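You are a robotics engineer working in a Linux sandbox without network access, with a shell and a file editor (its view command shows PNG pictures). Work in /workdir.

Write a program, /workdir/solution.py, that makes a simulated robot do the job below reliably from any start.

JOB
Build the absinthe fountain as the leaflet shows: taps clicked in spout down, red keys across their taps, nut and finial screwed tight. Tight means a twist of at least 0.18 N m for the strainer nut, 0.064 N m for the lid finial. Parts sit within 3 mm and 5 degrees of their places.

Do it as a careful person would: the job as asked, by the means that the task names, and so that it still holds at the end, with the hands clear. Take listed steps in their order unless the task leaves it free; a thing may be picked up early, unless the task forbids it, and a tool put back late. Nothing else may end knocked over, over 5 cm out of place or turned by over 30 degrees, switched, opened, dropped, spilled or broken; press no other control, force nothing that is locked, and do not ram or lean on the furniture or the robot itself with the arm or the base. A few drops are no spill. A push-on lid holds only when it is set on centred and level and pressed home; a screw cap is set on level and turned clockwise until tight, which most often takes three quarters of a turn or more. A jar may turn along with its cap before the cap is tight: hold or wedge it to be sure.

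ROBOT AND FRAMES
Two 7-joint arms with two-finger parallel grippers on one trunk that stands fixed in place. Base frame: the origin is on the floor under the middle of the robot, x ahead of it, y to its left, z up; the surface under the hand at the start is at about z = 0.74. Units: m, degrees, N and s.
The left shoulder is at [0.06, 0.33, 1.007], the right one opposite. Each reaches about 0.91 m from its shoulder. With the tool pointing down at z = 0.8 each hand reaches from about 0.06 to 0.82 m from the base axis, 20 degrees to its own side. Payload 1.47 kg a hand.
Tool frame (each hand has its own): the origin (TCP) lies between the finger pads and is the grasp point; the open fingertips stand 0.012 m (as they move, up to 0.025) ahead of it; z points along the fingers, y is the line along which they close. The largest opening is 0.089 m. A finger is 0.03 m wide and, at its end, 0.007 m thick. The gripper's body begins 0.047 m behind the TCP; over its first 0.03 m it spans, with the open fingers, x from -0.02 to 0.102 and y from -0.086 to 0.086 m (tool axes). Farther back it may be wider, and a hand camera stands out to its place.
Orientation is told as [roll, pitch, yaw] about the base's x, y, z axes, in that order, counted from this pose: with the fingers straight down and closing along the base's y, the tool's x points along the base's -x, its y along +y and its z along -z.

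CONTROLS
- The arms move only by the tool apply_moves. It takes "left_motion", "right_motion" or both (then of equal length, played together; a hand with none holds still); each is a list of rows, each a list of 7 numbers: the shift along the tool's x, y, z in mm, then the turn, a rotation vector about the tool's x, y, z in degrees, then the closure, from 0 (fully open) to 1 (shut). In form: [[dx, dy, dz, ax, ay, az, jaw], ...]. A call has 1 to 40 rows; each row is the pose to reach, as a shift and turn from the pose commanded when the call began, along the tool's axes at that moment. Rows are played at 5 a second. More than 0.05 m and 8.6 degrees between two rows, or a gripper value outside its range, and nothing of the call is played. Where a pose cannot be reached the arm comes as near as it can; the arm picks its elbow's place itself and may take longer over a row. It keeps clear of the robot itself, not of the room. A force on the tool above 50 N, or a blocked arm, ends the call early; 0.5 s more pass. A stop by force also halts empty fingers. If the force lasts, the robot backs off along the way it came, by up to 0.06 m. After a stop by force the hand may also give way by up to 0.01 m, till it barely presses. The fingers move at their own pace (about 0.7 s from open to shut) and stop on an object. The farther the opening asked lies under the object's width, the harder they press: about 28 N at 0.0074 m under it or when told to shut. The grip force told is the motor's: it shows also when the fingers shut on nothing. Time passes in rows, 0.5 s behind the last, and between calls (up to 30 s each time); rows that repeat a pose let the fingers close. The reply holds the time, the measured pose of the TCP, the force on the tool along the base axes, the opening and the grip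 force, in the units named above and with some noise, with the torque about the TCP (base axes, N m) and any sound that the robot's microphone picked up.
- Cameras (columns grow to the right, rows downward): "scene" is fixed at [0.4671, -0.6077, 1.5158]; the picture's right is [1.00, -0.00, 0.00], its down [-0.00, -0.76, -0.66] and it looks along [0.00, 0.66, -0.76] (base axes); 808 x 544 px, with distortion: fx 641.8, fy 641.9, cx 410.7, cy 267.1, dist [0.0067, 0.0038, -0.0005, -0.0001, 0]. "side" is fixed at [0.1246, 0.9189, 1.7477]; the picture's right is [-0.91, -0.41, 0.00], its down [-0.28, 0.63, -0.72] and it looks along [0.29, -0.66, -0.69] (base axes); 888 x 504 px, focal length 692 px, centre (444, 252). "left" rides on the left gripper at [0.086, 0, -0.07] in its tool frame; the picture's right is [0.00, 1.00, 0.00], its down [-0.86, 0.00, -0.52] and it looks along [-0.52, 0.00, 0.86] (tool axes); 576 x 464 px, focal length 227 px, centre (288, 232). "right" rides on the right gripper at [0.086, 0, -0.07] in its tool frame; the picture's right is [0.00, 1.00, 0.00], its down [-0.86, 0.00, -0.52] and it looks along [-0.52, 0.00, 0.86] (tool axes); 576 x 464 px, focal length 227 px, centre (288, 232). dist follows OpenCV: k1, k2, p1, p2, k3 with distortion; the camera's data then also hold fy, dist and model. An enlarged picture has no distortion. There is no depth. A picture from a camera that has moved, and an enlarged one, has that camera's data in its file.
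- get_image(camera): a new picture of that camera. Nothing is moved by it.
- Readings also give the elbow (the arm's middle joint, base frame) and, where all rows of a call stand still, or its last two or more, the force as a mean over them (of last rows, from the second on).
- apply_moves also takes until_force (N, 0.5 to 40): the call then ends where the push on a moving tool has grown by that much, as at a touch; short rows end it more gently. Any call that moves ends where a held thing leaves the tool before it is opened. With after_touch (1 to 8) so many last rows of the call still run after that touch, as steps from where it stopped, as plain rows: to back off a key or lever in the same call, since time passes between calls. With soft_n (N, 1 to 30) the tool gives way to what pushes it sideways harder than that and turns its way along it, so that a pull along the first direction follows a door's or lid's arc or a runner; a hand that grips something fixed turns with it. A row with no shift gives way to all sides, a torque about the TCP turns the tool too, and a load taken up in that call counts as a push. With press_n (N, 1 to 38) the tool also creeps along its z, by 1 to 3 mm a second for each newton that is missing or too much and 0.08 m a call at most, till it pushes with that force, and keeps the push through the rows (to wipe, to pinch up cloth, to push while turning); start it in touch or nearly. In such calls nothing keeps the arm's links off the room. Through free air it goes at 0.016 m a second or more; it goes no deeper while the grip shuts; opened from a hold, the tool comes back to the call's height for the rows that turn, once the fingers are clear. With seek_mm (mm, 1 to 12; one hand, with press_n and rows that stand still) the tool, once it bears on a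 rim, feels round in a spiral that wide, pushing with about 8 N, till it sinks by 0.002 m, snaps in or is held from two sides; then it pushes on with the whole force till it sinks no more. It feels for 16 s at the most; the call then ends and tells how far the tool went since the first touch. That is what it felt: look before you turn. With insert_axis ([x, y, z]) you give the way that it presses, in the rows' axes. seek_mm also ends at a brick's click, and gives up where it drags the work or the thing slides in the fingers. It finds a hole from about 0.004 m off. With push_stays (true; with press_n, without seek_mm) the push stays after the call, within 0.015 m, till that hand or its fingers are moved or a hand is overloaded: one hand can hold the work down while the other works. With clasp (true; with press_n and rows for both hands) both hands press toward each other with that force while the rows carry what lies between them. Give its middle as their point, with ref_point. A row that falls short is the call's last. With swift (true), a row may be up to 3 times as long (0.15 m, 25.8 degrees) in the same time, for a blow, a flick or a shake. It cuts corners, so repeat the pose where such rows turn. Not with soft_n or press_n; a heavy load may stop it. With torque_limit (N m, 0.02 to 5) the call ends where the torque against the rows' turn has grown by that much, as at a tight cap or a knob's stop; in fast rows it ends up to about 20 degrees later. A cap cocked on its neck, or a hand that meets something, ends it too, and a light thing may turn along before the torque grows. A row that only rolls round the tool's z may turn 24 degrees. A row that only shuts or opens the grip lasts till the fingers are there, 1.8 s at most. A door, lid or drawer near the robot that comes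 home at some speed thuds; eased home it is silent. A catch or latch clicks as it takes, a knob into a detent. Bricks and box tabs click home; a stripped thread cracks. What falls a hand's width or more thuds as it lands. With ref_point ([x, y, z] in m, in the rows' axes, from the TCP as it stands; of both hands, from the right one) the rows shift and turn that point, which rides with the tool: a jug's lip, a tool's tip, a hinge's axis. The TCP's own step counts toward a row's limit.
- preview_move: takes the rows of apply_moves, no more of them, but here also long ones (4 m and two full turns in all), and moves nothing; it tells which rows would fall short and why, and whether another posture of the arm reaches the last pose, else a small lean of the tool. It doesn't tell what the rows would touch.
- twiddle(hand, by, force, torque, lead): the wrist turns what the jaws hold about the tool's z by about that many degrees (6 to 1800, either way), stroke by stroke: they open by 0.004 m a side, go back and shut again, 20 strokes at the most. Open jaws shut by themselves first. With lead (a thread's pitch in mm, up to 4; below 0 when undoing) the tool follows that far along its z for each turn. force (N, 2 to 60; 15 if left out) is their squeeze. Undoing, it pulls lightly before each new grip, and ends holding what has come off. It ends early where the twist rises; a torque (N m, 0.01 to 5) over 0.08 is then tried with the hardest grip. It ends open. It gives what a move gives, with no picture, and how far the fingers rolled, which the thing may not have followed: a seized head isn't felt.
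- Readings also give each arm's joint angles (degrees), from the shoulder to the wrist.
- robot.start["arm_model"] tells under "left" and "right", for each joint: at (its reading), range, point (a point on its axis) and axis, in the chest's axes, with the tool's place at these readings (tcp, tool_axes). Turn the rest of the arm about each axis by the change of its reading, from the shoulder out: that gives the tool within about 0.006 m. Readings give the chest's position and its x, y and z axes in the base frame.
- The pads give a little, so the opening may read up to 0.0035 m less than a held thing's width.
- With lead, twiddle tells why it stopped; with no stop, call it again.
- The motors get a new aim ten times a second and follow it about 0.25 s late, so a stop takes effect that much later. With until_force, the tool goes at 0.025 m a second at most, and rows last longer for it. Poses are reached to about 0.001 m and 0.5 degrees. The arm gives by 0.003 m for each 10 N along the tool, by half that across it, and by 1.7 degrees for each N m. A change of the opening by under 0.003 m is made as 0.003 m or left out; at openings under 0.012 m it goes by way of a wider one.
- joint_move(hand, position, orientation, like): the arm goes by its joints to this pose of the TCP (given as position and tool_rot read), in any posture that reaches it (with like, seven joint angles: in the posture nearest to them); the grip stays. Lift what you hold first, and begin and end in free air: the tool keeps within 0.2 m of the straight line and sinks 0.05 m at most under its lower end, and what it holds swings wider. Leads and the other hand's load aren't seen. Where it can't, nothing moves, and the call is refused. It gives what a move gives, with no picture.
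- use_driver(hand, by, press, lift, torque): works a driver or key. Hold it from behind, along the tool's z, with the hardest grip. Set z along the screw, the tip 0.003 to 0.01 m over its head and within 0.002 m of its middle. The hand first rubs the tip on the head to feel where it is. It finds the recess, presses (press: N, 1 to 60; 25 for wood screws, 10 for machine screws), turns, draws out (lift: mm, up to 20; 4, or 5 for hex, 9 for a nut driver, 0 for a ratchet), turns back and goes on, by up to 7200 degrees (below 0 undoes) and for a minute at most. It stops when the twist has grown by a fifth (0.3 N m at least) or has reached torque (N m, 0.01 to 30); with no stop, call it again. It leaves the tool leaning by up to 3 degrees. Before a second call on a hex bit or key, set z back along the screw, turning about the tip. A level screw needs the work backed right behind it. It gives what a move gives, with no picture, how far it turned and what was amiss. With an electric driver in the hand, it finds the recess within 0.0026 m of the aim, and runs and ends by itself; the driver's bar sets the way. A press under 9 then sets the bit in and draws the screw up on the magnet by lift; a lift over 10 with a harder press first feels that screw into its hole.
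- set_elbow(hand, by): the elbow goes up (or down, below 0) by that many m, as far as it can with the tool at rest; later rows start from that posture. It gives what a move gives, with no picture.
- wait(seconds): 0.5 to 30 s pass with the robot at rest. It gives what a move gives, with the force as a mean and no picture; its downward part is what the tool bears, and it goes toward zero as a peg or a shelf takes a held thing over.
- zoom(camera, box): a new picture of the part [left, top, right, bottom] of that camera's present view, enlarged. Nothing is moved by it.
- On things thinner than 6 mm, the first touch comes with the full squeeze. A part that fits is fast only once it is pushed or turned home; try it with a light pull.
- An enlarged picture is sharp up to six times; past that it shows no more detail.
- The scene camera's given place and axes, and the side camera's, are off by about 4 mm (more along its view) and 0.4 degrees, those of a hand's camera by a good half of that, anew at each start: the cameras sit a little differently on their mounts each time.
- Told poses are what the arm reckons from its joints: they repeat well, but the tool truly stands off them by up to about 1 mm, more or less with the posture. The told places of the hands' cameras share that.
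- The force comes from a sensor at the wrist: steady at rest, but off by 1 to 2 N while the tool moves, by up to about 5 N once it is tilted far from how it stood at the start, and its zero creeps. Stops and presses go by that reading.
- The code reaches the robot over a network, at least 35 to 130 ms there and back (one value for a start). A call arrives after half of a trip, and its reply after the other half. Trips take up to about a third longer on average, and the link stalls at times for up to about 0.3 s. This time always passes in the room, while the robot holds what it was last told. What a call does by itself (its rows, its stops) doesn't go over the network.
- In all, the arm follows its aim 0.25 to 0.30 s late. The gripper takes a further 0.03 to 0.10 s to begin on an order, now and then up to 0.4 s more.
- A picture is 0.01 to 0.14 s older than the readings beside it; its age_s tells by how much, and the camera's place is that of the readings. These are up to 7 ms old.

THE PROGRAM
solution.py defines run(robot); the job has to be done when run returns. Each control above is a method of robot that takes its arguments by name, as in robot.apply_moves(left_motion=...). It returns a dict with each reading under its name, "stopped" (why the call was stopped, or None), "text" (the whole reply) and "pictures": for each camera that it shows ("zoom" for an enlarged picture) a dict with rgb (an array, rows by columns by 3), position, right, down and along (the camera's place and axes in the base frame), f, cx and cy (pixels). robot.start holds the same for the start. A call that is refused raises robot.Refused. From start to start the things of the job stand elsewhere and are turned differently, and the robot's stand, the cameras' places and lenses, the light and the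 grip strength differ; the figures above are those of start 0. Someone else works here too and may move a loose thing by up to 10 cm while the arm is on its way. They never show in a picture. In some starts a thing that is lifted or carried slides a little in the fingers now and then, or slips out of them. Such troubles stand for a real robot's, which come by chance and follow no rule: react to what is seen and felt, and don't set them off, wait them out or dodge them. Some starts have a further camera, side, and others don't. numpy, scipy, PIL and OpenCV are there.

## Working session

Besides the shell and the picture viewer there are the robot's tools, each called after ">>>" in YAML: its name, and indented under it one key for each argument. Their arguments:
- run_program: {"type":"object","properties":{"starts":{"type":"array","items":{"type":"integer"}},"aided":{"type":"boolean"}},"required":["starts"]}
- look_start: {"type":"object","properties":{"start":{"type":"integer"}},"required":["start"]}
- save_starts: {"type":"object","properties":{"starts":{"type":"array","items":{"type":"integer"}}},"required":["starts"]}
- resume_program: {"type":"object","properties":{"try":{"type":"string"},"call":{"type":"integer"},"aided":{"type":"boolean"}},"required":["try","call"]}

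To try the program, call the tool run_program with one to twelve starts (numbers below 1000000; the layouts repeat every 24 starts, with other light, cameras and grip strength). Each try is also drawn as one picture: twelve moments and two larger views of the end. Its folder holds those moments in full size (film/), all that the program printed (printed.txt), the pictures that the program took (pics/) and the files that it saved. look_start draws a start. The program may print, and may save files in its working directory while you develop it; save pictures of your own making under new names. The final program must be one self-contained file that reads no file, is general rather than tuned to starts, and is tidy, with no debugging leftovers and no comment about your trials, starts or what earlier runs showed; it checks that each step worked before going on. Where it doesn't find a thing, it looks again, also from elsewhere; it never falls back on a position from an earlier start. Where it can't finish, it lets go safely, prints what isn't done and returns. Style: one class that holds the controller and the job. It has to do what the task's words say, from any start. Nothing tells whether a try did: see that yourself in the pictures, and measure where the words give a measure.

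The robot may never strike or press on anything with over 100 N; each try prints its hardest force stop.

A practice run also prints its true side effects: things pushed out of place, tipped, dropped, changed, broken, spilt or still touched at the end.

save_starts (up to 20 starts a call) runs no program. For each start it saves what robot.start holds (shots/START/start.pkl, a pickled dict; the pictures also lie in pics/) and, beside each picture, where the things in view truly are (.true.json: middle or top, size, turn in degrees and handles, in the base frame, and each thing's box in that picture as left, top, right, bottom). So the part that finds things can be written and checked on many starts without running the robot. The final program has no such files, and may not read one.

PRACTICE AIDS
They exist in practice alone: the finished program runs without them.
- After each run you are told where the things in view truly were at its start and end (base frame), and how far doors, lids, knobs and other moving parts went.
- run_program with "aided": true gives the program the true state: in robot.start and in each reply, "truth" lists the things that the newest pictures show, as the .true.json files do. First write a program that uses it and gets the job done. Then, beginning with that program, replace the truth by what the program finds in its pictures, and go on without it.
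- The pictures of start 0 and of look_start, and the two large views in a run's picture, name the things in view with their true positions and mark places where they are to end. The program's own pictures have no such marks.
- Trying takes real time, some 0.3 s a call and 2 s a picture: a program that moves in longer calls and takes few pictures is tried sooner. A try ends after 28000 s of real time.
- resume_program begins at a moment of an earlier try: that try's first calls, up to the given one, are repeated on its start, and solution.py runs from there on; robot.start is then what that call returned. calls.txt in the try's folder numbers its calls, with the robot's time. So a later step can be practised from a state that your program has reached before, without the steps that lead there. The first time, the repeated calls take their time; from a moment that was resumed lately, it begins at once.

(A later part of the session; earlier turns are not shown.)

>>> run_program:
  starts: [1,4,6,7]

```text
start 1: the program ran to its end; ended at 2827 s after 1476 calls; force stops 0; side effects: none; picture: runs/054_start1/film.png
truly, at the start (base frame, m): stem sleeve middle [0.758, -0.152, 0.79], turned -146.0 degrees; tap hub middle [0.515, -0.19, 0.755], turned 87.0 degrees; tap key middle [0.365, -0.269, 0.756], turned -74.0 degrees; tap key middle [0.474, -0.392, 0.756], turned -118.0 degrees; tap key middle [0.525, -0.257, 0.756], turned 75.0 degrees; tap key middle [0.661, -0.167, 0.756], turned -70.0 degrees; bowl seal middle [0.572, -0.321, 0.744], turned 132.0 degrees; fountain bowl middle [0.625, 0.091, 0.782], turned 80.0 degrees; fountain lid middle [0.631, 0.269, 0.765], turned 161.0 degrees; drip tap middle [0.418, 0.15, 0.761], turned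 -89.0 degrees; drip tap middle [0.419, 0.098, 0.761], turned -89.0 degrees; drip tap middle [0.419, 0.046, 0.761], turned -89.0 degrees; drip tap middle [0.42, -0.006, 0.761], turned -89.0 degrees; strainer nut middle [0.768, -0.081, 0.752], turned 64.0 degrees; lid finial middle [0.684, -0.259, 0.751], turned -122.0 degrees; tap holder middle [0.425, 0.072, 0.748], turned -89.0 degrees
truly, at the end (base frame, m): stem sleeve middle [0.62, -0.059, 0.83], turned -138.0 degrees; tap hub middle [0.621, -0.059, 0.895], turned 90.0 degrees; tap key middle [0.692, -0.059, 0.906], turned 95.0 degrees; tap key middle [0.621, -0.131, 0.906], turned -169.0 degrees; tap key middle [0.549, -0.059, 0.906], turned 89.0 degrees; tap key middle [0.621, 0.012, 0.906], turned -166.0 degrees; bowl seal middle [0.622, -0.06, 0.914], turned -158.0 degrees; fountain bowl middle [0.621, -0.06, 0.961], turned 75.0 degrees; fountain lid middle [0.622, -0.061, 1.022], turned 134.0 degrees; drip tap middle [0.621, 0.0, 0.889], turned -180.0 degrees; drip tap middle [0.561, -0.059, 0.889], turned -90.0 degrees; drip tap middle [0.68, -0.059, 0.889], turned 90.0 degrees; drip tap middle [0.621, -0.119, 0.889], turned 0.0 degrees; strainer nut middle [0.621, -0.06, 0.957], turned -15.0 degrees; lid finial middle [0.622, -0.061, 1.053], turned -148.0 degrees; carrying post middle [0.42, 0.385, 0.825], turned 90.0 degrees
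235 s: the sleeve sits: 1.6 mm, 0.4 degrees
288 s: the hub isn't where it was
502 s: the hub sits: 0.6 mm, 0.1 degrees
655 s: the tap sits: 1.8 mm, 0.3 degrees
781 s: the tap sits: 1.7 mm, 0.4 degrees
902 s: the tap sits: 0.9 mm, 0.8 degrees
1040 s: the tap sits: 0.7 mm, 0.4 degrees
1116 s: the key sits: 0.9 mm, 0.2 degrees
1199 s: the key sits: 0.8 mm, 0.9 degrees
1263 s: the key sits: 0.6 mm, 0.6 degrees
1375 s: the key sits: 1.0 mm, 0.3 degrees
1443 s: the seal sits: 0.4 mm, 0.3 degrees
1526 s: the bowl sits: 0.9 mm, 0.1 degrees
1737 s: the hub is set in the middle of its play of 10.9 degrees
1972 s: the nut is tight at 0.33 N m
1985 s: the nut sits: 0.9 mm, 0.5 degrees
2113 s: the lid sits: 1.7 mm, 0.2 degrees
2322 s: the finial is tight at 0.14 N m
2338 s: the finial sits: 0.4 mm, 0.2 degrees
2405 s: the key is off its seat: 0.5 mm, 5.8 degrees
2414 s: no hand can get at the key
2545 s: the key is off its seat: 0.5 mm, 5.5 degrees
2555 s: no hand can get at the key
2675 s: the key is off its seat: 0.4 mm, 4.7 degrees
2687 s: no hand can get at the key
2817 s: the key is off its seat: 0.5 mm, 5.3 degrees
2827 s: no hand can get at the key
calls 1476 real 4614 cpu 1014

start 4: the program ran to its end; ended at 2168 s after 1142 calls; force stops 0; side effects: af nut is still touched; picture: runs/054_start4/film.png
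truly, at the start (base frame, m): stem sleeve middle [0.755, 0.083, 0.79], turned 53.0 degrees; tap hub middle [0.715, -0.256, 0.755], turned 108.0 degrees; tap key middle [0.557, -0.11, 0.756], turned -80.0 degrees; tap key middle [0.504, 0.089, 0.756], turned 47.0 degrees; tap key middle [0.691, -0.129, 0.756], turned 142.0 degrees; tap key middle [0.49, -0.132, 0.756], turned 76.0 degrees; bowl seal middle [0.584, -0.183, 0.744], turned -6.0 degrees; fountain bowl middle [0.682, 0.237, 0.782], turned 176.0 degrees; fountain lid middle [0.545, 0.344, 0.765], turned 89.0 degrees; drip tap middle [0.439, 0.303, 0.761], turned -90.0 degrees; drip tap middle [0.439, 0.251, 0.761], turned -90.0 degrees; drip tap middle [0.439, 0.199, 0.761], turned -90.0 degrees; drip tap middle [0.439, 0.147, 0.761], turned -90.0 degrees; strainer nut middle [0.717, -0.046, 0.752], turned 38.0 degrees; lid finial middle [0.658, -0.072, 0.751], turned 2.0 degrees; tap holder middle [0.445, 0.225, 0.748], turned -90.0 degrees
truly, at the end (base frame, m): stem sleeve middle [0.62, 0.091, 0.83], turned 55.0 degrees; tap hub middle [0.619, 0.091, 0.895], turned 92.0 degrees; tap key middle [0.622, 0.02, 0.906], turned 1.0 degrees; tap key middle [0.691, 0.093, 0.906], turned 92.0 degrees; tap key middle [0.548, 0.089, 0.906], turned 91.0 degrees; tap key middle [0.618, 0.162, 0.906], turned 2.0 degrees; bowl seal middle [0.619, 0.091, 0.914], turned -3.0 degrees; fountain bowl middle [0.62, 0.091, 0.961], turned 175.0 degrees; fountain lid middle [0.545, 0.344, 0.765], turned 89.0 degrees; drip tap middle [0.56, 0.089, 0.889], turned -88.0 degrees; drip tap middle [0.618, 0.151, 0.889], turned -178.0 degrees; drip tap middle [0.679, 0.093, 0.889], turned 92.0 degrees; drip tap middle [0.621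, 0.032, 0.889], turned 2.0 degrees; strainer nut middle [0.622, 0.092, 1.045], turned -180.0 degrees; lid finial middle [0.658, -0.072, 0.751], turned 2.0 degrees; fountain foot middle [0.619, 0.092, 0.837], turned -88.0 degrees
213 s: the sleeve sits: 1.0 mm, 0.1 degrees
266 s: the hub isn't where it was
489 s: the hub sits: 3.0 mm, 0.2 degrees
651 s: the tap stops 11 mm short of its seat
761 s: the tap sits: 2.1 mm, 1.3 degrees
970 s: the tap sits: 1.2 mm, 0.4 degrees
1105 s: the tap sits: 0.8 mm, 0.8 degrees
1226 s: the tap sits: 1.2 mm, 0.7 degrees
1309 s: the key sits: 0.3 mm, 0.4 degrees
1396 s: the key sits: 0.1 mm, 1.3 degrees
1474 s: the key sits: 0.6 mm, 0.7 degrees
1573 s: the key sits: 0.6 mm, 0.1 degrees
1655 s: the seal sits: 1.0 mm, 0.8 degrees
1733 s: the bowl sits: 1.0 mm, 0.3 degrees
1818 s: no way for the left arm
1928 s: the nut isn't seen in the hand as it should be
1962 s: the nut isn't seen in the hand as it should be
2168 s: the nut isn't seen in the hand as it should be
calls 1142 real 2911 cpu 661

start 6: the program ran to its end; ended at 3960 s after 1947 calls; force stops 0; side effects: none; picture: runs/054_start6/film.png
truly, at the start (base frame, m): stem sleeve middle [0.59, -0.311, 0.79], turned 42.0 degrees; tap hub middle [0.655, 0.103, 0.755], turned 155.0 degrees; tap key middle [0.787, -0.214, 0.756], turned -76.0 degrees; tap key middle [0.808, -0.323, 0.756], turned 28.0 degrees; tap key middle [0.526, -0.314, 0.762], turned 166.0 degrees; tap key middle [0.847, -0.221, 0.756], turned -85.0 degrees; bowl seal middle [0.605, -0.133, 0.744], turned 141.0 degrees; fountain bowl middle [0.813, 0.167, 0.782], turned -122.0 degrees; fountain lid middle [0.65, 0.278, 0.765], turned -98.0 degrees; drip tap middle [0.516,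 0.16, 0.761], turned -81.0 degrees; drip tap middle [0.524, 0.108, 0.761], turned -81.0 degrees; drip tap middle [0.533, 0.057, 0.761], turned -81.0 degrees; drip tap middle [0.541, 0.006, 0.761], turned -81.0 degrees; strainer nut middle [0.678, -0.211, 0.752], turned 159.0 degrees; lid finial middle [0.68, -0.266, 0.751], turned 140.0 degrees; key holder middle [0.529, -0.233, 0.748], turned -92.0 degrees
truly, at the end (base frame, m): stem sleeve middle [0.689, -0.065, 0.83], turned 73.0 degrees; tap hub middle [0.688, -0.065, 0.895], turned 92.0 degrees; tap key middle [0.617, -0.068, 0.906], turned -89.0 degrees; tap key middle [0.686, 0.007, 0.906], turned 3.0 degrees; tap key middle [0.691, -0.137, 0.906], turned 2.0 degrees; tap key middle [0.819, -0.071, 0.752], turned -59.0 degrees; bowl seal middle [0.688, -0.064, 0.914], turned 163.0 degrees; fountain bowl middle [0.689, -0.064, 0.961], turned -174.0 degrees; fountain lid middle [0.689, -0.063, 1.022], turned -119.0 degrees; drip tap middle [0.629, -0.067, 0.889], turned -88.0 degrees; drip tap middle [0.69, -0.124, 0.889], turned 2.0 degrees; drip tap middle [0.686, -0.006, 0.889], turned -178.0 degrees; drip tap middle [0.747, -0.063, 0.889], turned 92.0 degrees; strainer nut middle [0.688, -0.065, 0.957], turned -51.0 degrees; lid finial middle [0.689, -0.063, 1.053], turned -126.0 degrees; carrying post middle [0.52, 0.385, 0.825], turned 90.0 degrees
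236 s: the sleeve sits: 0.3 mm, 0.4 degrees
335 s: the hub sits: 1.6 mm, 0.6 degrees
472 s: the tap sits: 1.7 mm, 0.8 degrees
590 s: the tap sits: 0.9 mm, 0.6 degrees
707 s: the tap sits: 0.7 mm, 0.1 degrees
829 s: the tap sits: 0.2 mm, 0.4 degrees
903 s: the key sits: 0.8 mm, 1.9 degrees
978 s: the key sits: 0.5 mm, 0.9 degrees
1055 s: the key sits: 0.6 mm, 0.5 degrees
1126 s: the key sits: 0.5 mm, 1.1 degrees
1144 s: the seal isn't where it was
1331 s: the seal sits: 1.1 mm, 0.3 degrees
1431 s: the bowl sits: 0.8 mm, 0.2 degrees
1510 s: no way for the left arm
1786 s: the hub is set in the middle of its play of 14.3 degrees
2038 s: the nut is tight at 0.30 N m
2060 s: the nut sits: 0.9 mm, 0.4 degrees
2222 s: the lid stops 6 mm short of its seat
2320 s: the lid sits: 1.6 mm, 0.1 degrees
2650 s: the finial is tight at 0.23 N m
2663 s: the finial sits: 0.4 mm, 0.3 degrees
2730 s: the key isn't seen in its place
2849 s: the key isn't seen in its place
3095 s: the key is off its seat: 0.4 mm, 11.9 degrees
3140 s: the key sits: 0.6 mm, 1.4 degrees
3163 s: the key is off its seat: 0.7 mm, 33.3 degrees
3212 s: the key is off its seat: 0.4 mm, 17.7 degrees
3259 s: the key sits: 0.6 mm, 0.4 degrees
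3281 s: the key is off its seat: 0.4 mm, 10.4 degrees
3321 s: the key sits: 0.6 mm, 1.0 degrees
3330 s: no key was found
3463 s: the key isn't where it was
3714 s: no key was found
3960 s: no key was found
calls 1947 real 6546 cpu 1870

start 7: the program ran to its end; ended at 3014 s after 1532 calls; force stops 1, the hardest at 50 N; side effects: none; picture: runs/054_start7/film.png
truly, at the start (base frame, m): stem sleeve middle [0.774, -0.115, 0.79], turned 165.0 degrees; tap hub middle [0.696, -0.055, 0.755], turned 29.0 degrees; tap key middle [0.412, 0.097, 0.756], turned 114.0 degrees; tap key middle [0.627, -0.094, 0.756], turned -21.0 degrees; tap key middle [0.599, -0.156, 0.756], turned -95.0 degrees; tap key middle [0.751, -0.229, 0.756], turned -23.0 degrees; bowl seal middle [0.648, -0.158, 0.744], turned -86.0 degrees; fountain bowl middle [0.762, 0.249, 0.782], turned -130.0 degrees; fountain lid middle [0.569, 0.408, 0.765], turned -15.0 degrees; drip tap middle [0.477, 0.277, 0.761], turned -84.0 degrees; drip tap middle [0.482, 0.226, 0.761], turned -84.0 degrees; drip tap middle [0.488, 0.174, 0.761], turned -84.0 degrees; drip tap middle [0.494, 0.122, 0.761], turned -84.0 degrees; strainer nut middle [0.883, -0.2, 0.752], turned -114.0 degrees; lid finial middle [0.418, -0.003, 0.751], turned -98.0 degrees; tap holder middle [0.491, 0.2, 0.748], turned -84.0 degrees
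truly, at the end (base frame, m): stem sleeve middle [0.671, 0.094, 0.83], turned 172.0 degrees; tap hub middle [0.67, 0.094, 0.895], turned 74.0 degrees; tap key middle [0.845, 0.232, 0.747], turned 31.0 degrees; tap key middle [0.627, 0.163, 0.747], turned 132.0 degrees; tap key middle [0.739, 0.075, 0.906], turned -110.0 degrees; tap key middle [0.57, 0.008, 0.747], turned 9.0 degrees; bowl seal middle [0.67, 0.095, 0.914], turned -97.0 degrees; fountain bowl middle [0.671, 0.095, 0.961], turned 174.0 degrees; fountain lid middle [0.672, 0.096, 1.022], turned -51.0 degrees; drip tap middle [0.613, 0.111, 0.889], turned -106.0 degrees; drip tap middle [0.654, 0.037, 0.889], turned -16.0 degrees; drip tap middle [0.686, 0.151, 0.889], turned 164.0 degrees; drip tap middle [0.727, 0.078, 0.889], turned 74.0 degrees; strainer nut middle [0.67, 0.094, 0.957], turned -165.0 degrees; lid finial middle [0.672, 0.096, 1.053], turned -131.0 degrees; key holder middle [0.47, -0.045, 0.748], turned -90.0 degrees
268 s: the sleeve sits: 0.3 mm, 0.2 degrees
378 s: the hub sits: 2.4 mm, 0.6 degrees
513 s: the tap sits: 1.8 mm, 0.8 degrees
645 s: the tap sits: 0.9 mm, 0.2 degrees
757 s: the tap sits: 1.6 mm, 0.3 degrees
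888 s: the tap sits: 0.6 mm, 0.8 degrees
970 s: the key sits: 0.9 mm, 0.8 degrees
1044 s: the key sits: 0.2 mm, 0.7 degrees
1134 s: the key sits: 0.3 mm, 1.6 degrees
1197 s: the key sits: 0.8 mm, 1.1 degrees
1264 s: the seal sits: 1.0 mm, 0.3 degrees
1368 s: the bowl is off its seat: 4.2 mm, 0.2 degrees
1397 s: the bowl sits: 1.4 mm, 0.0 degrees
1467 s: no way for the left arm
1738 s: the hub is set in the middle of its play of 11.1 degrees
1992 s: the nut is tight at 0.32 N m
2013 s: the nut sits: 1.7 mm, 0.6 degrees
2139 s: the lid sits: 1.7 mm, 0.2 degrees
2353 s: the finial is tight at 0.28 N m
2371 s: the finial sits: 0.3 mm, 0.3 degrees
2452 s: the key is off its seat: 0.6 mm, 4.0 degrees
2464 s: no hand can get at the key
2588 s: the key sits: 0.5 mm, 3.6 degrees
2611 s: the key isn't seen in its place
2744 s: the key isn't seen in its place
2880 s: the key isn't seen in its place
3014 s: the key isn't seen in its place
calls 1532 real 5071 cpu 1214
```

```bash
cd /workdir; ls runs | tail -8; ls runs/054_start1 | head -20; wc -l src/*
```

```text
052_start2
052_start3
052_start5
053_start8
054_start1
054_start4
054_start6
054_start7
calls.txt
film
film.png
log.txt
m0044_01_foot.jpg
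m0044_01_foot.pkl
m0044_02_foot.jpg
m0044_02_foot.pkl
m0044_03_foot.jpg
m0044_03_foot.pkl
m0044_04_foot.jpg
m0044_04_foot.pkl
m0044_05_foot.jpg
m0044_05_foot.pkl
m0044_06_foot.jpg
m0044_06_foot.pkl
m0084_07_sleeve.jpg
m0084_07_sleeve.pkl
m0103_08_sleeve.jpg
m0103_08_sleeve.pkl
   252 src/a_geometry.py
   126 src/b_robot.py
   158 src/c_parts.py
   161 src/d_vision.py
   217 src/d_wide.py
   229 src/e_planning.py
   205 src/f_builder.py
   226 src/g_looking.py
   260 src/h_handling.py
   183 src/i_seating.py
   197 src/j_job.py
  2214 total
```

```bash
cd /workdir; grep -h "^==\|inspect" runs/054_start1/log.txt | cut -c1-220 | head -80
```

```text
== step sleeve at call 0 clock 0.0 real 0 cpu 1
== step sleeve at call 44 clock 82.3 real 170 cpu 61
== take sleeve at [ 0.759 -0.153  0.739] w=31.6 right lean 50 cost 1.5 -> right lean 50 cost 1.1 
   inspect sleeve [ 0.5 -1.5 -0.2] [-0.4  0.   0.4]
== #116 235s the sleeve sits: 1.6 mm, 0.4 degrees
== step hub at call 116 clock 235.2 real 376 cpu 115
== take hub at [ 0.516 -0.191  0.739] w=54 right lean 0 cost 1.1 -> right lean 0 cost 0.9 
== #154 288s SETBACK the hub isn't where it was
== step hub at call 154 clock 287.8 real 430 cpu 132
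== step hub at call 191 clock 365.1 real 532 cpu 177
== take hub at [ 0.609 -0.199  0.739] w=54 right lean 0 cost 1.3 -> right lean 0 cost 0.9 
   inspect hub [-0.1  0.4  0.4] [ 0.1  0.1 -0.1]
== #269 502s the hub sits: 0.6 mm, 0.1 degrees
== step tap at call 269 clock 501.9 real 725 cpu 214
== take tap at [0.409 0.046 0.765] w=6 right lean 15 cost 1.8 -> right lean 15 cost 1.1 
   inspect tap [-1.8 -0.2 -0.1] [-0.1 -0.2  0.1]
== #363 655s the tap sits: 1.8 mm, 0.3 degrees
== step tap at call 363 clock 655.1 real 949 cpu 257
== take tap at [0.407 0.15  0.763] w=6 left lean 0 cost 1.5 -> left lean 0 cost 0.9 
   inspect tap [-1.7 -0.3 -0.2] [-0.   0.3  0.2]
== #441 781s the tap sits: 1.7 mm, 0.4 degrees
== step tap at call 441 clock 780.8 real 1154 cpu 282
== take tap at [ 0.409 -0.006  0.761] w=6 right lean 0 cost 1.5 -> right lean 0 cost 0.9 
   inspect tap [-0.8 -0.2  0.1] [ 0.7 -0.1  0.2]
== #518 902s the tap sits: 0.9 mm, 0.8 degrees
== step tap at call 518 clock 901.7 real 1357 cpu 303
== take tap at [0.407 0.097 0.761] w=6 right lean 10 cost 1.6 -> right lean 10 cost 1.0 
   inspect tap [-0.7  0.   0.3] [-0.4 -0.2 -0.1]
== #586 1040s the tap sits: 0.7 mm, 0.4 degrees
== step key at call 586 clock 1039.6 real 1582 cpu 350
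== take key at [ 0.662 -0.167  0.741] w=5.6 right lean 30 cost 1.9 -> right lean 30 cost 1.5 
   inspect key [-0.1  0.9  0.1] [-0.1 -0.  -0.2]
== #629 1116s the key sits: 0.9 mm, 0.2 degrees
== step key at call 629 clock 1115.8 real 1672 cpu 364
== take key at [ 0.366 -0.268  0.742] w=22.6 right lean 30 cost 1.1 -> right lean 30 cost 1.2 
   inspect key [-0.5  0.6 -0.3] [ 0.3 -0.  -0.8]
== #676 1199s the key sits: 0.8 mm, 0.9 degrees
== step key at call 676 clock 1199.0 real 1763 cpu 378
== take key at [ 0.475 -0.392  0.742] w=22.6 right lean 10 cost 1.0 -> right lean 10 cost 1.0 
   inspect key [-0.5  0.2  0.4] [ 0.4 -0.   0.5]
== #717 1263s the key sits: 0.6 mm, 0.6 degrees
== step key at call 717 clock 1263.1 real 1828 cpu 386
== take key at [ 0.526 -0.257  0.742] w=22.6 right lean 10 cost 1.0 -> right lean 10 cost 0.9 
   inspect key [ 0.5  0.8 -0.4] [-0.1 -0.  -0.3]
== #784 1375s the key sits: 1.0 mm, 0.3 degrees
== step seal at call 784 clock 1375.3 real 1959 cpu 409
== take seal at [ 0.573 -0.319  0.741] w=42 right lean 0 cost 1.2 -> right lean 0 cost 1.1 
   inspect seal [-0.2  0.4  0. ] [-0.1 -0.3  0.5]
== #824 1443s the seal sits: 0.4 mm, 0.3 degrees
== step bowl at call 824 clock 1443.1 real 2036 cpu 420
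== take bowl at [0.625 0.091 0.739] w=5.5 left lean 20 cost 1.1 -> left lean 20 cost 0.9 
   inspect bowl [ 0.8  0.3 -0.3] [0.  0.1 0.3]
== #867 1526s the bowl sits: 0.9 mm, 0.1 degrees
== step nut at call 867 clock 1526.0 real 2144 cpu 449
== take nut at [ 0.783 -0.05   0.75 ] w=25.6 right lean 38 cost 2.2 -> right lean 50 cost 1.4 STOPOVER
== take nut at [ 0.535 -0.26   0.74 ] w=25.6 right lean 10 cost 1.0 -> right lean 10 cost 0.9 
== step nut at call 947 clock 1676.9 real 2337 cpu 477
== #993 1737s the hub is set in the middle of its play of 10.9 degrees
== step nut at call 1001 clock 1747.3 real 2525 cpu 531
== turning right lean 10 arc 40..-80 cost 4.2
   inspect nut [0.2 0.2 7.1] [ 0.5  0.4 -0.7]
== #1099 1972s the nut is tight at 0.33 N m
   inspect nut [ 0.1 -0.2 -0.8] [-0.4  0.2 -1. ]
== #1107 1985s the nut sits: 0.9 mm, 0.5 degrees
== step lid at call 1114 clock 1999.4 real 3047 cpu 611
== take lid at [0.631 0.268 0.739] w=22 left lean 20 cost 1.6 -> left lean 20 cost 0.9 
   inspect lid [ 0.5 -1.3 -1. ] [-0.2 -0.  -0.7]
== #1168 2113s the lid sits: 1.7 mm, 0.2 degrees
== step finial at call 1168 clock 2112.6 real 3170 cpu 632
== take finial at [ 0.675 -0.243  0.753] w=23 right lean 20 cost 2.0 -> right lean 80 cost 2.4 
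== step finial at call 1209 clock 2188.6 real 3274 cpu 638
== turning right lean 10 arc 60..-60 cost 5.9
   inspect finial [ 0.1 -0.   3.3] [-0.  -0.3  1.2]
== #1277 2322s the finial is tight at 0.14 N m
   inspect finial [-0.  -0.1  0.4] [-0.2  0.1  2.7]
== #1289 2338s the finial sits: 0.4 mm, 0.2 degrees
== step key at call 1299 clock 2357.4 real 3958 cpu 708
   inspect key [-0.3  0.4 -0.2] [-0.1 -0.   5.8]
== #1311 2405s the key is off its seat: 0.5 mm, 5.8 degrees
== #1315 2414s SETBACK no hand can get at the key
```

```bash
cd /workdir; cat src/j_job.py
```

```text
    # ------------------------------------------------------------ screwing

    def square_hub(self):
        """The hub has play on the stem. Feels for both ends of it, with open pads round a spout, and leaves the hub midway."""
        centre, found = self.foot.pose[:3, 3], []
        for tap in self.all("tap"):
            chosen = [grip for grip in grips("tap", [tap.pose], self.supports()) if grip.width < 10 and grip.tool[0, 2] > 0.6]
            found += self.options("tap", chosen, tap.pose @ shift(-5), about(centre, np.array([-18, 18])), tap).values()
        if not found:
            raise Setback("no hand can get at a spout")
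        stance = min(found, key=lambda stance: stance.cost + self.doubt * self.random.random())
        hand, at, ends = stance.hand, 0.0, []
        self.approach(stance)
        self.reach_round(hand, stance.tool, stance.grip)
        self.rest()
        zero, slack = self.twist(hand, self.foot), np.degrees((opening_for(stance.grip) - stance.grip.width) / SPOUT_REACH)
        for sense in (-1, 1):
            while sense * at < 18 and sense * (zero - self.twist(hand, self.foot)) < 0.17:
                at += sense
                if self.play({hand: [about(centre, at) @ stance.tool] * 3}):
                    raise Setback(f"the {hand} hand was stopped at the spout")
            ends.append(wrap(heading(self.tool(hand)[:3, 3] - centre) - heading(stance.tool[:3, 3] - centre)))
        play, midway = ends[1] - ends[0] - slack, ends[1] - slack / 2 - HUB_PLAY / 2
        if play < HUB_PLAY - 2.5:
            raise Setback("the hub doesn't turn freely")
        for goal in (midway - slack / 2, midway):
            self.play({hand: swung(stance.tool, centre, at, goal, 1)})
            at = goal
        self.release(hand)
        self.relocate(self.foot, about(centre, at) @ self.foot.pose)
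        self.squared = True
        self.report(f"the hub is set in the middle of its play of {play:.1f} degrees")
        self.read_foot()

    def plan_turning(self, thing):
        """The stance that gives the longest strokes on a screwed part; for the finial, the other hand holds the lid down."""
        place, parent, found = place_of(thing.seat), thing.seat.parent, []
        chosen = grips(thing.kind, [place], self.supports())
        for hand in HANDS:
            other, steady = OTHER[hand], None
            if parent.kind == "lid":
                sides = pose(parent.pose[:3, 3], rot(2, SIDE[other] * np.array([75, 90, 105, 120])))
                steady = easiest(stances(other, PRESSES, sides, [], self.world(other)).values())
                if not steady:
                    continue
            world = self.world(hand, thing, swept(steady) if steady else ())
            for stance in stances(hand, chosen, place @ ROUND, [shift(z=10)], world).values():
                stance.steady, stance.arc = steady, arc(hand, stance.joints[0], place[:3, 3], gripper(opening_for(stance.grip)), world)
                stance.cost += 400 / (stance.arc.first - stance.arc.last + 1) + (steady.cost if steady else 0) + self.doubt * self.random.random()
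                stance.joints = np.vstack([stance.joints, stance.arc.postures[::2]])
                found.append(stance)
        best = easiest(found)
        if not best or best.arc.first - best.arc.last < 30:
            raise Setback(f"no hand has room to turn the {thing.kind}")
        return best

    def hold_down(self, stance, tool):
        """Lays shut fingers on the lid and keeps them pressed there."""
        hand = stance.hand
        self.approach(stance)
        self.set_jaws(hand, 0)
        self.grips[hand] = stance.grip
        self.move(hand, tool, step=5 * MM, until_force=5)
        if not self.move(hand, shift(z=-15) @ tool, step=1.5 * MM, until_force=3):
            raise Setback("the lid isn't felt")
        self.press(hand, [self.aim[hand]] * 5, 8, push_stays=True)

    def turn_tight(self, stance, thing):
        """Turns a gripped part clockwise, stroke by stroke, till it is tight. The stroke that draws it home goes through in one."""
        hand, swing, thread = stance.hand, stance.arc, THREADS[thing.kind]
        tool, span, at, met, idle = self.aim[hand], swing.first - swing.last, 0.0, False, []

        def jaws(opening):
            """Opens or shuts the jaws; the axis of the strokes gives way to the force that the grip brings."""
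            before = self.force(hand)
            self.set_jaws(hand, opening)
            return pose(0.15 * MM * (before - self.force(hand)) * (1 if opening else -1))

        for _ in range(int(720 * thread.turns / span) + 8):
            ahead = 360 * thread.turns - thing.turned
            home = met or (thread.rush and -15 < ahead < 30)
            if home:
                by = min(span, thread.pull if met else ahead + thread.rush)
            else:
                by = min(span, ahead - 25) if thread.rush and ahead > 0 else span
            if not (met and at - by >= swing.last):
                change = jaws(opening_for(stance.grip))
                idle.append((1, at / 100, self.twist(hand, thing)))
                self.play({hand: swung(tool, thing.pose[:3, 3], at, swing.first, 22)}, swift=True)
                idle.append((1, swing.first / 100, self.twist(hand, thing)))
                change, at = jaws(0) @ change, swing.first
                tool, thing.pose = change @ tool, change @ thing.pose
                self.check_grip(hand)
            lower = shift(z=-thread.pitch * np.clip(ahead, 0, by) / 360)
            tool, thing.pose = lower @ tool, lower @ thing.pose
            options = {"swift": True} if home else {"torque_limit": 1.2 * thread.tight}
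            stopped = self.play({hand: swung(tool, thing.pose[:3, 3], at, at - by, 22 if home else 8.4)}, **options)
            reached = heading(self.aim[hand][:3, :3] @ tool[0, :3])
            zero = np.linalg.lstsq(np.array(idle)[:, :2], np.array(idle)[:, 2], rcond=0.05)[0] @ (1, reached / 100)
            twist = self.twist(hand, thing) - zero
            thing.turned, at = thing.turned + at - reached, reached
            if home and twist > 1.1 * thread.tight + 0.04:
                self.report(f"the {thing.kind} is tight at {twist:.2f} N m")
                return
            met = stopped or twist > 0.3 * thread.tight + 0.025
        raise Setback(f"the {thing.kind} doesn't get tight")

    def tighten(self, thing):
        """Screws a part home that sits on its stud."""
        stance = self.plan_turning(thing)
        planned = place_of(thing.seat)[:3, 3]
        self.approach(stance)
        self.inspect(thing, stance)
        if stance.steady:
            self.hold_down(stance.steady, pose(place_of(thing.seat)[:3, 3] - planned) @ stance.steady.tool)
        else:
            self.park(OTHER[stance.hand])
        self.close_on(stance.hand, pose(thing.pose[:3, 3] - planned) @ stance.tool, stance.grip)
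        self.turn_tight(stance, thing)
        for hand in (stance.hand, OTHER[stance.hand]):
            self.release(hand)
        if not self.approve(thing, stance, strict=False):
            raise Setback(f"the {thing.kind} is tight before it is home")
        if not self.undone():
            for key in self.all("key"):
                key.done = False
        self.read_foot()

    # ------------------------------------------------------------ the job

    def undone(self):
        """The kinds of which a part is still to be fitted, in the leaflet's order."""
        return [kind for kind in LEAFLET if sum(thing.done for thing in self.all(kind)) < COUNT.get(kind, 1)]

    def free_hands(self, keep=None):
        """Lets go of what is fixed, and sets down what is carried unless it is of the kind to keep and safely held."""
        for hand in HANDS:
            if not self.held[hand]:
                self.release(hand)
        for hand, hold in list(self.held.items()):
            if hold and (hold.thing.kind != keep or self.shaky(hand)):
                self.make_way()
                if not self.set_down(hold.thing):
                    raise Setback(f"there is no place to set the {hold.thing.kind} down")

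    def step(self, kind):
        """Does the next thing that this kind needs."""
        unfinished = [thing for thing in self.all(kind) if thing.built and not thing.done]
        if not self.surveyed and not any(self.held.values()):
            self.survey()
            self.read_foot()
            self.surveyed = True
        elif not unfinished:
            if len(self.fountain()) <= 3 and self.doubt < 1.5 and not any(self.held.values()):
                self.make_room()
            self.put_on(kind)
        elif kind == "nut" and not self.squared and self.doubt < 1.5:
            self.make_way()
            self.square_hub()
        else:
            self.make_way()
            (self.tighten if kind in THREADS else self.reseat)(unfinished[0])

    def build(self):
        """Works through the leaflet. After a setback it looks afresh and tries otherwise, till its patience with a part is spent."""
        setbacks = Counter()
        while self.undone():
            kind = self.undone()[0]
            part = kind, sum(thing.done for thing in self.things)
            if setbacks[part] >= 7:
                break
            self.doubt = 0.5 * setbacks[part]
            try:
                self.free_hands(keep=kind if setbacks[part] % 3 else None)
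                self.step(kind)
            except Setback as setback:
                self.report(setback)
                setbacks[part] += 1
                self.surveyed = False

    def stand_clear(self):
        """Frees and parks the hands, and tells how the job stands."""
        for action in (self.free_hands, self.free_hands, self.make_way):
            try:
                action()
            except Setback as setback:
                self.report(setback)
        self.report("not done: " + ", ".join(self.undone()) if self.undone() else "the fountain is built")


def run(robot):
    builder = FountainBuilder(robot)
    try:
        builder.build()
    finally:
        builder.stand_clear()
```

```bash
cd /workdir; cat src/i_seating.py
```

```text
    # ------------------------------------------------------------ seating

    def seat_pose(self, plan, out=0.0):
        """The tool pose that has the held thing so many mm out from its seat."""
        return place_of(plan.seat, out) @ SYMMETRY[plan.thing.kind][plan.put.index] @ np.linalg.inv(self.held[plan.put.hand].offset)

    def short(self, plan):
        """How many mm the held thing is short of its seat."""
        return (self.tool(plan.put.hand) - self.seat_pose(plan))[:3, 3] @ outward(plan.seat) / MM

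    def meeting(self, thing, parent):
        """The points of a thing and of its parent that lie near each other, and the parent's solids there."""
        own, theirs = skin_of(thing), skin_of(parent)
        gaps = cKDTree(own).query(theirs)[0]
        theirs = theirs[gaps < gaps.min() + 45 * MM]
        gaps = cKDTree(theirs).query(own)[0]
        near = distance(solids_of(parent), theirs).min(1) < 3 * MM
        return own[gaps < gaps.min() + 30 * MM], theirs, SHAPES[parent.kind][near]

    def line_up(self, plan):
        """Brings the held thing before its seat and corrects it by what the cameras see."""
        hand, seat, thing = plan.put.hand, plan.seat, plan.thing
        parent, hold, above = seat.parent, self.held[hand], self.aim[hand]
        if self.move(hand, self.seat_pose(plan, seat.hover + 2), step=4 * MM, until_force=4):
            self.move(hand, above)
        for _ in range(3):
            own, theirs, solids = self.meeting(thing, parent)
            views = self.look_round(plan.put, [(thing, own), (parent, theirs)], np.vstack([skin_of(thing), theirs]), 2)
            self.read_hold(hand, views, parent, solids)
            if self.shaky(hand):
                raise Setback(f"the {thing.kind} has slid in the fingers")
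            goal = self.seat_pose(plan, seat.hover)
            d, r = difference(thing.pose, goal @ hold.offset)
            self.move(hand, goal, step=4 * MM, swing=3)
            if np.linalg.norm(d) < 6 * MM and np.linalg.norm(r) < 5:
                return
        raise Setback(f"the {thing.kind} can't be lined up")

    def feed(self, plan, force, slack=3.5, out=-3.0):
        """Moves the held thing in till it meets this force. If that is over slack mm short of its seat, tries a little to each side."""
        hand, hold = plan.put.hand, self.held[plan.put.hand]
        across = np.linalg.svd(outward(plan.seat)[None])[2][1:]
        rings = np.vstack([np.zeros(3), circle(0.9 * MM, 0, MM), circle(1.8 * MM, 0, 1.1 * MM), np.zeros(3)])
        least, steps = np.inf, []
        while True:
            self.move(hand, self.seat_pose(plan, out), step=2 * MM, until_force=force)
            short = self.short(plan)
            if short <= slack:
                return
            if short < least - 2.5:
                least, steps = short, list(np.diff(rings[:, :2], axis=0) @ across)
            if not steps:
                raise Setback(f"the {plan.thing.kind} stops {short:.0f} mm short of its seat")
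            back = self.seat_pose(plan, short + 2.5)
            hold.offset = pose(-steps.pop(0) @ back[:3, :3]) @ hold.offset
            self.play({hand: [back, self.seat_pose(plan, short + 2.5)]})

    def draw_back(self, plan):
        """Draws the held thing back from its seat with no more than a light pull. Tells whether it came."""
        hand, seat = plan.put.hand, plan.seat
        for _ in range(2):
            left = seat.hover - self.short(plan)
            if left < 2 or not self.move(hand, pose(outward(seat) * left * MM) @ self.aim[hand], step=1.5 * MM, until_force=4):
                self.move(hand, pose(Z * seat.rise * MM) @ self.seat_pose(plan, seat.hover), step=5 * MM)
                return True
        return False

    def click_in(self, plan):
        """Pushes a tap into its socket till it snaps, while the other hand holds the stem against the push."""
        hand, backing, out = plan.put.hand, plan.backing, outward(plan.seat)
        other, snaps = backing.hand, self.snaps
        self.feed(plan, 3, 8, 5)
        self.approach(backing)
        stud = skin_of(self.foot)
        body = make_body(SHAPES["foot"], self.foot.pose, (2, 2, 0.6), 0)
        self.measure([self.picture(other, stud[stud[:, 2] > TABLE + 0.16])], [self.foot], [body])
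        self.close_on(other, pose(body.pose[:3, 3], backing.place[:3, :3]) @ backing.grip.tool, backing.grip)
        start, zero = self.tool(hand), {h: self.force(h) for h in HANDS}
        for _ in range(40):
            push, brace = (self.force(h) - zero[h] for h in (hand, other))
            if self.snaps > snaps or push @ out > 44:
                break
            step = np.interp(push @ out, (25, 35), (1.5, 0.7)) * MM * out
            drift = (start - self.tool(hand))[:3, 3]
            steps = {hand: 0.7 * (drift - out * (drift @ out)) - step, other: 0.2 * MM * (0.86 * push + brace) + 0.7 * step * (push @ out > 2)}
            if self.play({h: [pose(steps[h]) @ self.aim[h]] * 2 for h in HANDS}):
                break
        self.relax(*HANDS)
        self.release(other)
        if self.snaps == snaps:
            raise Setback("the tap doesn't click")

    def press(self, hand, rows, force, **options):
        """Plays rows while the hand pushes straight down."""
        self.play({hand: rows}, press_n=force, insert_axis=(-self.aim[hand][2, :3]).tolist(), **options)

    def start_thread(self, plan):
        """Sets a screwed part on its stud and gives it a first turn under a light push, so that the thread takes."""
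        hand, thing = plan.put.hand, plan.thing
        self.feed(plan, 4, 13)
        self.park(OTHER[hand])
        centre = thing.pose[:3, 3]
        swing = arc(hand, self.joints(hand), centre, gripper(self.opening(hand)), self.world(hand))
        thing.turned = min(-swing.last, 30)
        self.press(hand, [self.aim[hand]] * 5, 4)
        self.press(hand, swung(self.aim[hand], centre, 0, -thing.turned, 7), 4)
        self.held[hand].offset = np.linalg.inv(self.tool(hand)) @ pose(thing.pose[:3, 3], place_of(plan.seat)[:3, :3])
        plan.put.index = 0
        if plan.seat.parent is self.foot and self.draw_back(plan):
            raise Setback(f"the {thing.kind}'s thread doesn't take")

    @contextmanager
    def fitting(self, plan):
        """Lets go of a thing once it is fitted. After a setback it takes the thing off again, unless it sits fast."""
        thing, hand = plan.thing, plan.put.hand
        thing.built = False
        try:
            yield
        except Setback as setback:
            self.release(OTHER[hand])
            if not self.held[hand] or self.draw_back(plan):
                raise
            self.report(setback)
        thing.seat, thing.index, thing.built = plan.seat, plan.put.index, True
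        self.release(hand)

    def approve(self, thing, stance=None, strict=True):
        """Checks by eye whether a thing sits in its place, and if so counts it as done."""
        gap, askew = self.inspect(thing, stance)
        thing.done = max(gap, askew) < (3 if strict and not self.doubt else 4)
        if thing.done:
            thing.pose = place_of(thing.seat) @ SYMMETRY[thing.kind][thing.index]
        self.report(f"the {thing.kind} {'sits' if thing.done else 'is off its seat'}: {gap:.1f} mm, {askew:.1f} degrees")
        return thing.done

    def bring_home(self, plan):
        """Takes the held thing the last of the way."""
        if plan.thing.kind == "tap":
            self.click_in(plan)
        elif plan.thing.kind in THREADS:
            self.start_thread(plan)
        else:
            self.feed(plan, 6)

    def put_on(self, kind):
        """Brings a part of this kind from the table to its seat."""
        plan = self.fetch(kind)
        self.travel(plan.put.hand, plan.put.joints[-1])
        with self.fitting(plan):
            self.line_up(plan)
            self.bring_home(plan)
        if kind not in THREADS:
            self.approve(plan.thing, None if kind == "key" else plan.put)

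    def set_right(self, thing):
        """Grips a part that is off its seat and moves it there, or a good part of the way."""
        thing.pose, thing.index = thing.pose @ np.linalg.inv(SYMMETRY[thing.kind][thing.index]), 0
        out = max((thing.pose - place_of(thing.seat))[:3, 3] @ outward(thing.seat) / MM, 0)
        way = between(thing.pose, place_of(thing.seat, out), 1, 30)
        lead = way[0] @ np.linalg.inv(thing.pose)
        for awkward in (False, True):
            put = easiest(self.options(thing.kind, grips(thing.kind, [thing.pose], self.supports(), awkward), thing.pose, [lead], thing).values())
            if put:
                break
        plan = put and self.with_backing(Record(thing=thing, seat=thing.seat, put=put, cost=0))
        if not plan:
            raise Setback(f"no hand can get at the {thing.kind}")
        self.approach(put)
        self.grasp(put.hand, thing, put.grip, SYMMETRY[thing.kind][put.index])
        with self.fitting(plan):
            self.move(put.hand, self.seat_pose(plan, out) if len(way) == 1 else lead @ self.aim[put.hand], step=2 * MM, swing=2, until_force=8)
            if len(way) == 1:
                self.bring_home(plan)

    def reseat(self, thing):
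        """Looks at a part that may be off its seat, and sets it right while it is."""
        for attempt in range(5):
            if self.approve(thing, strict=attempt < 2):
                return
            self.make_way()
            self.set_right(thing)
        raise Setback(f"the {thing.kind} won't sit")
```

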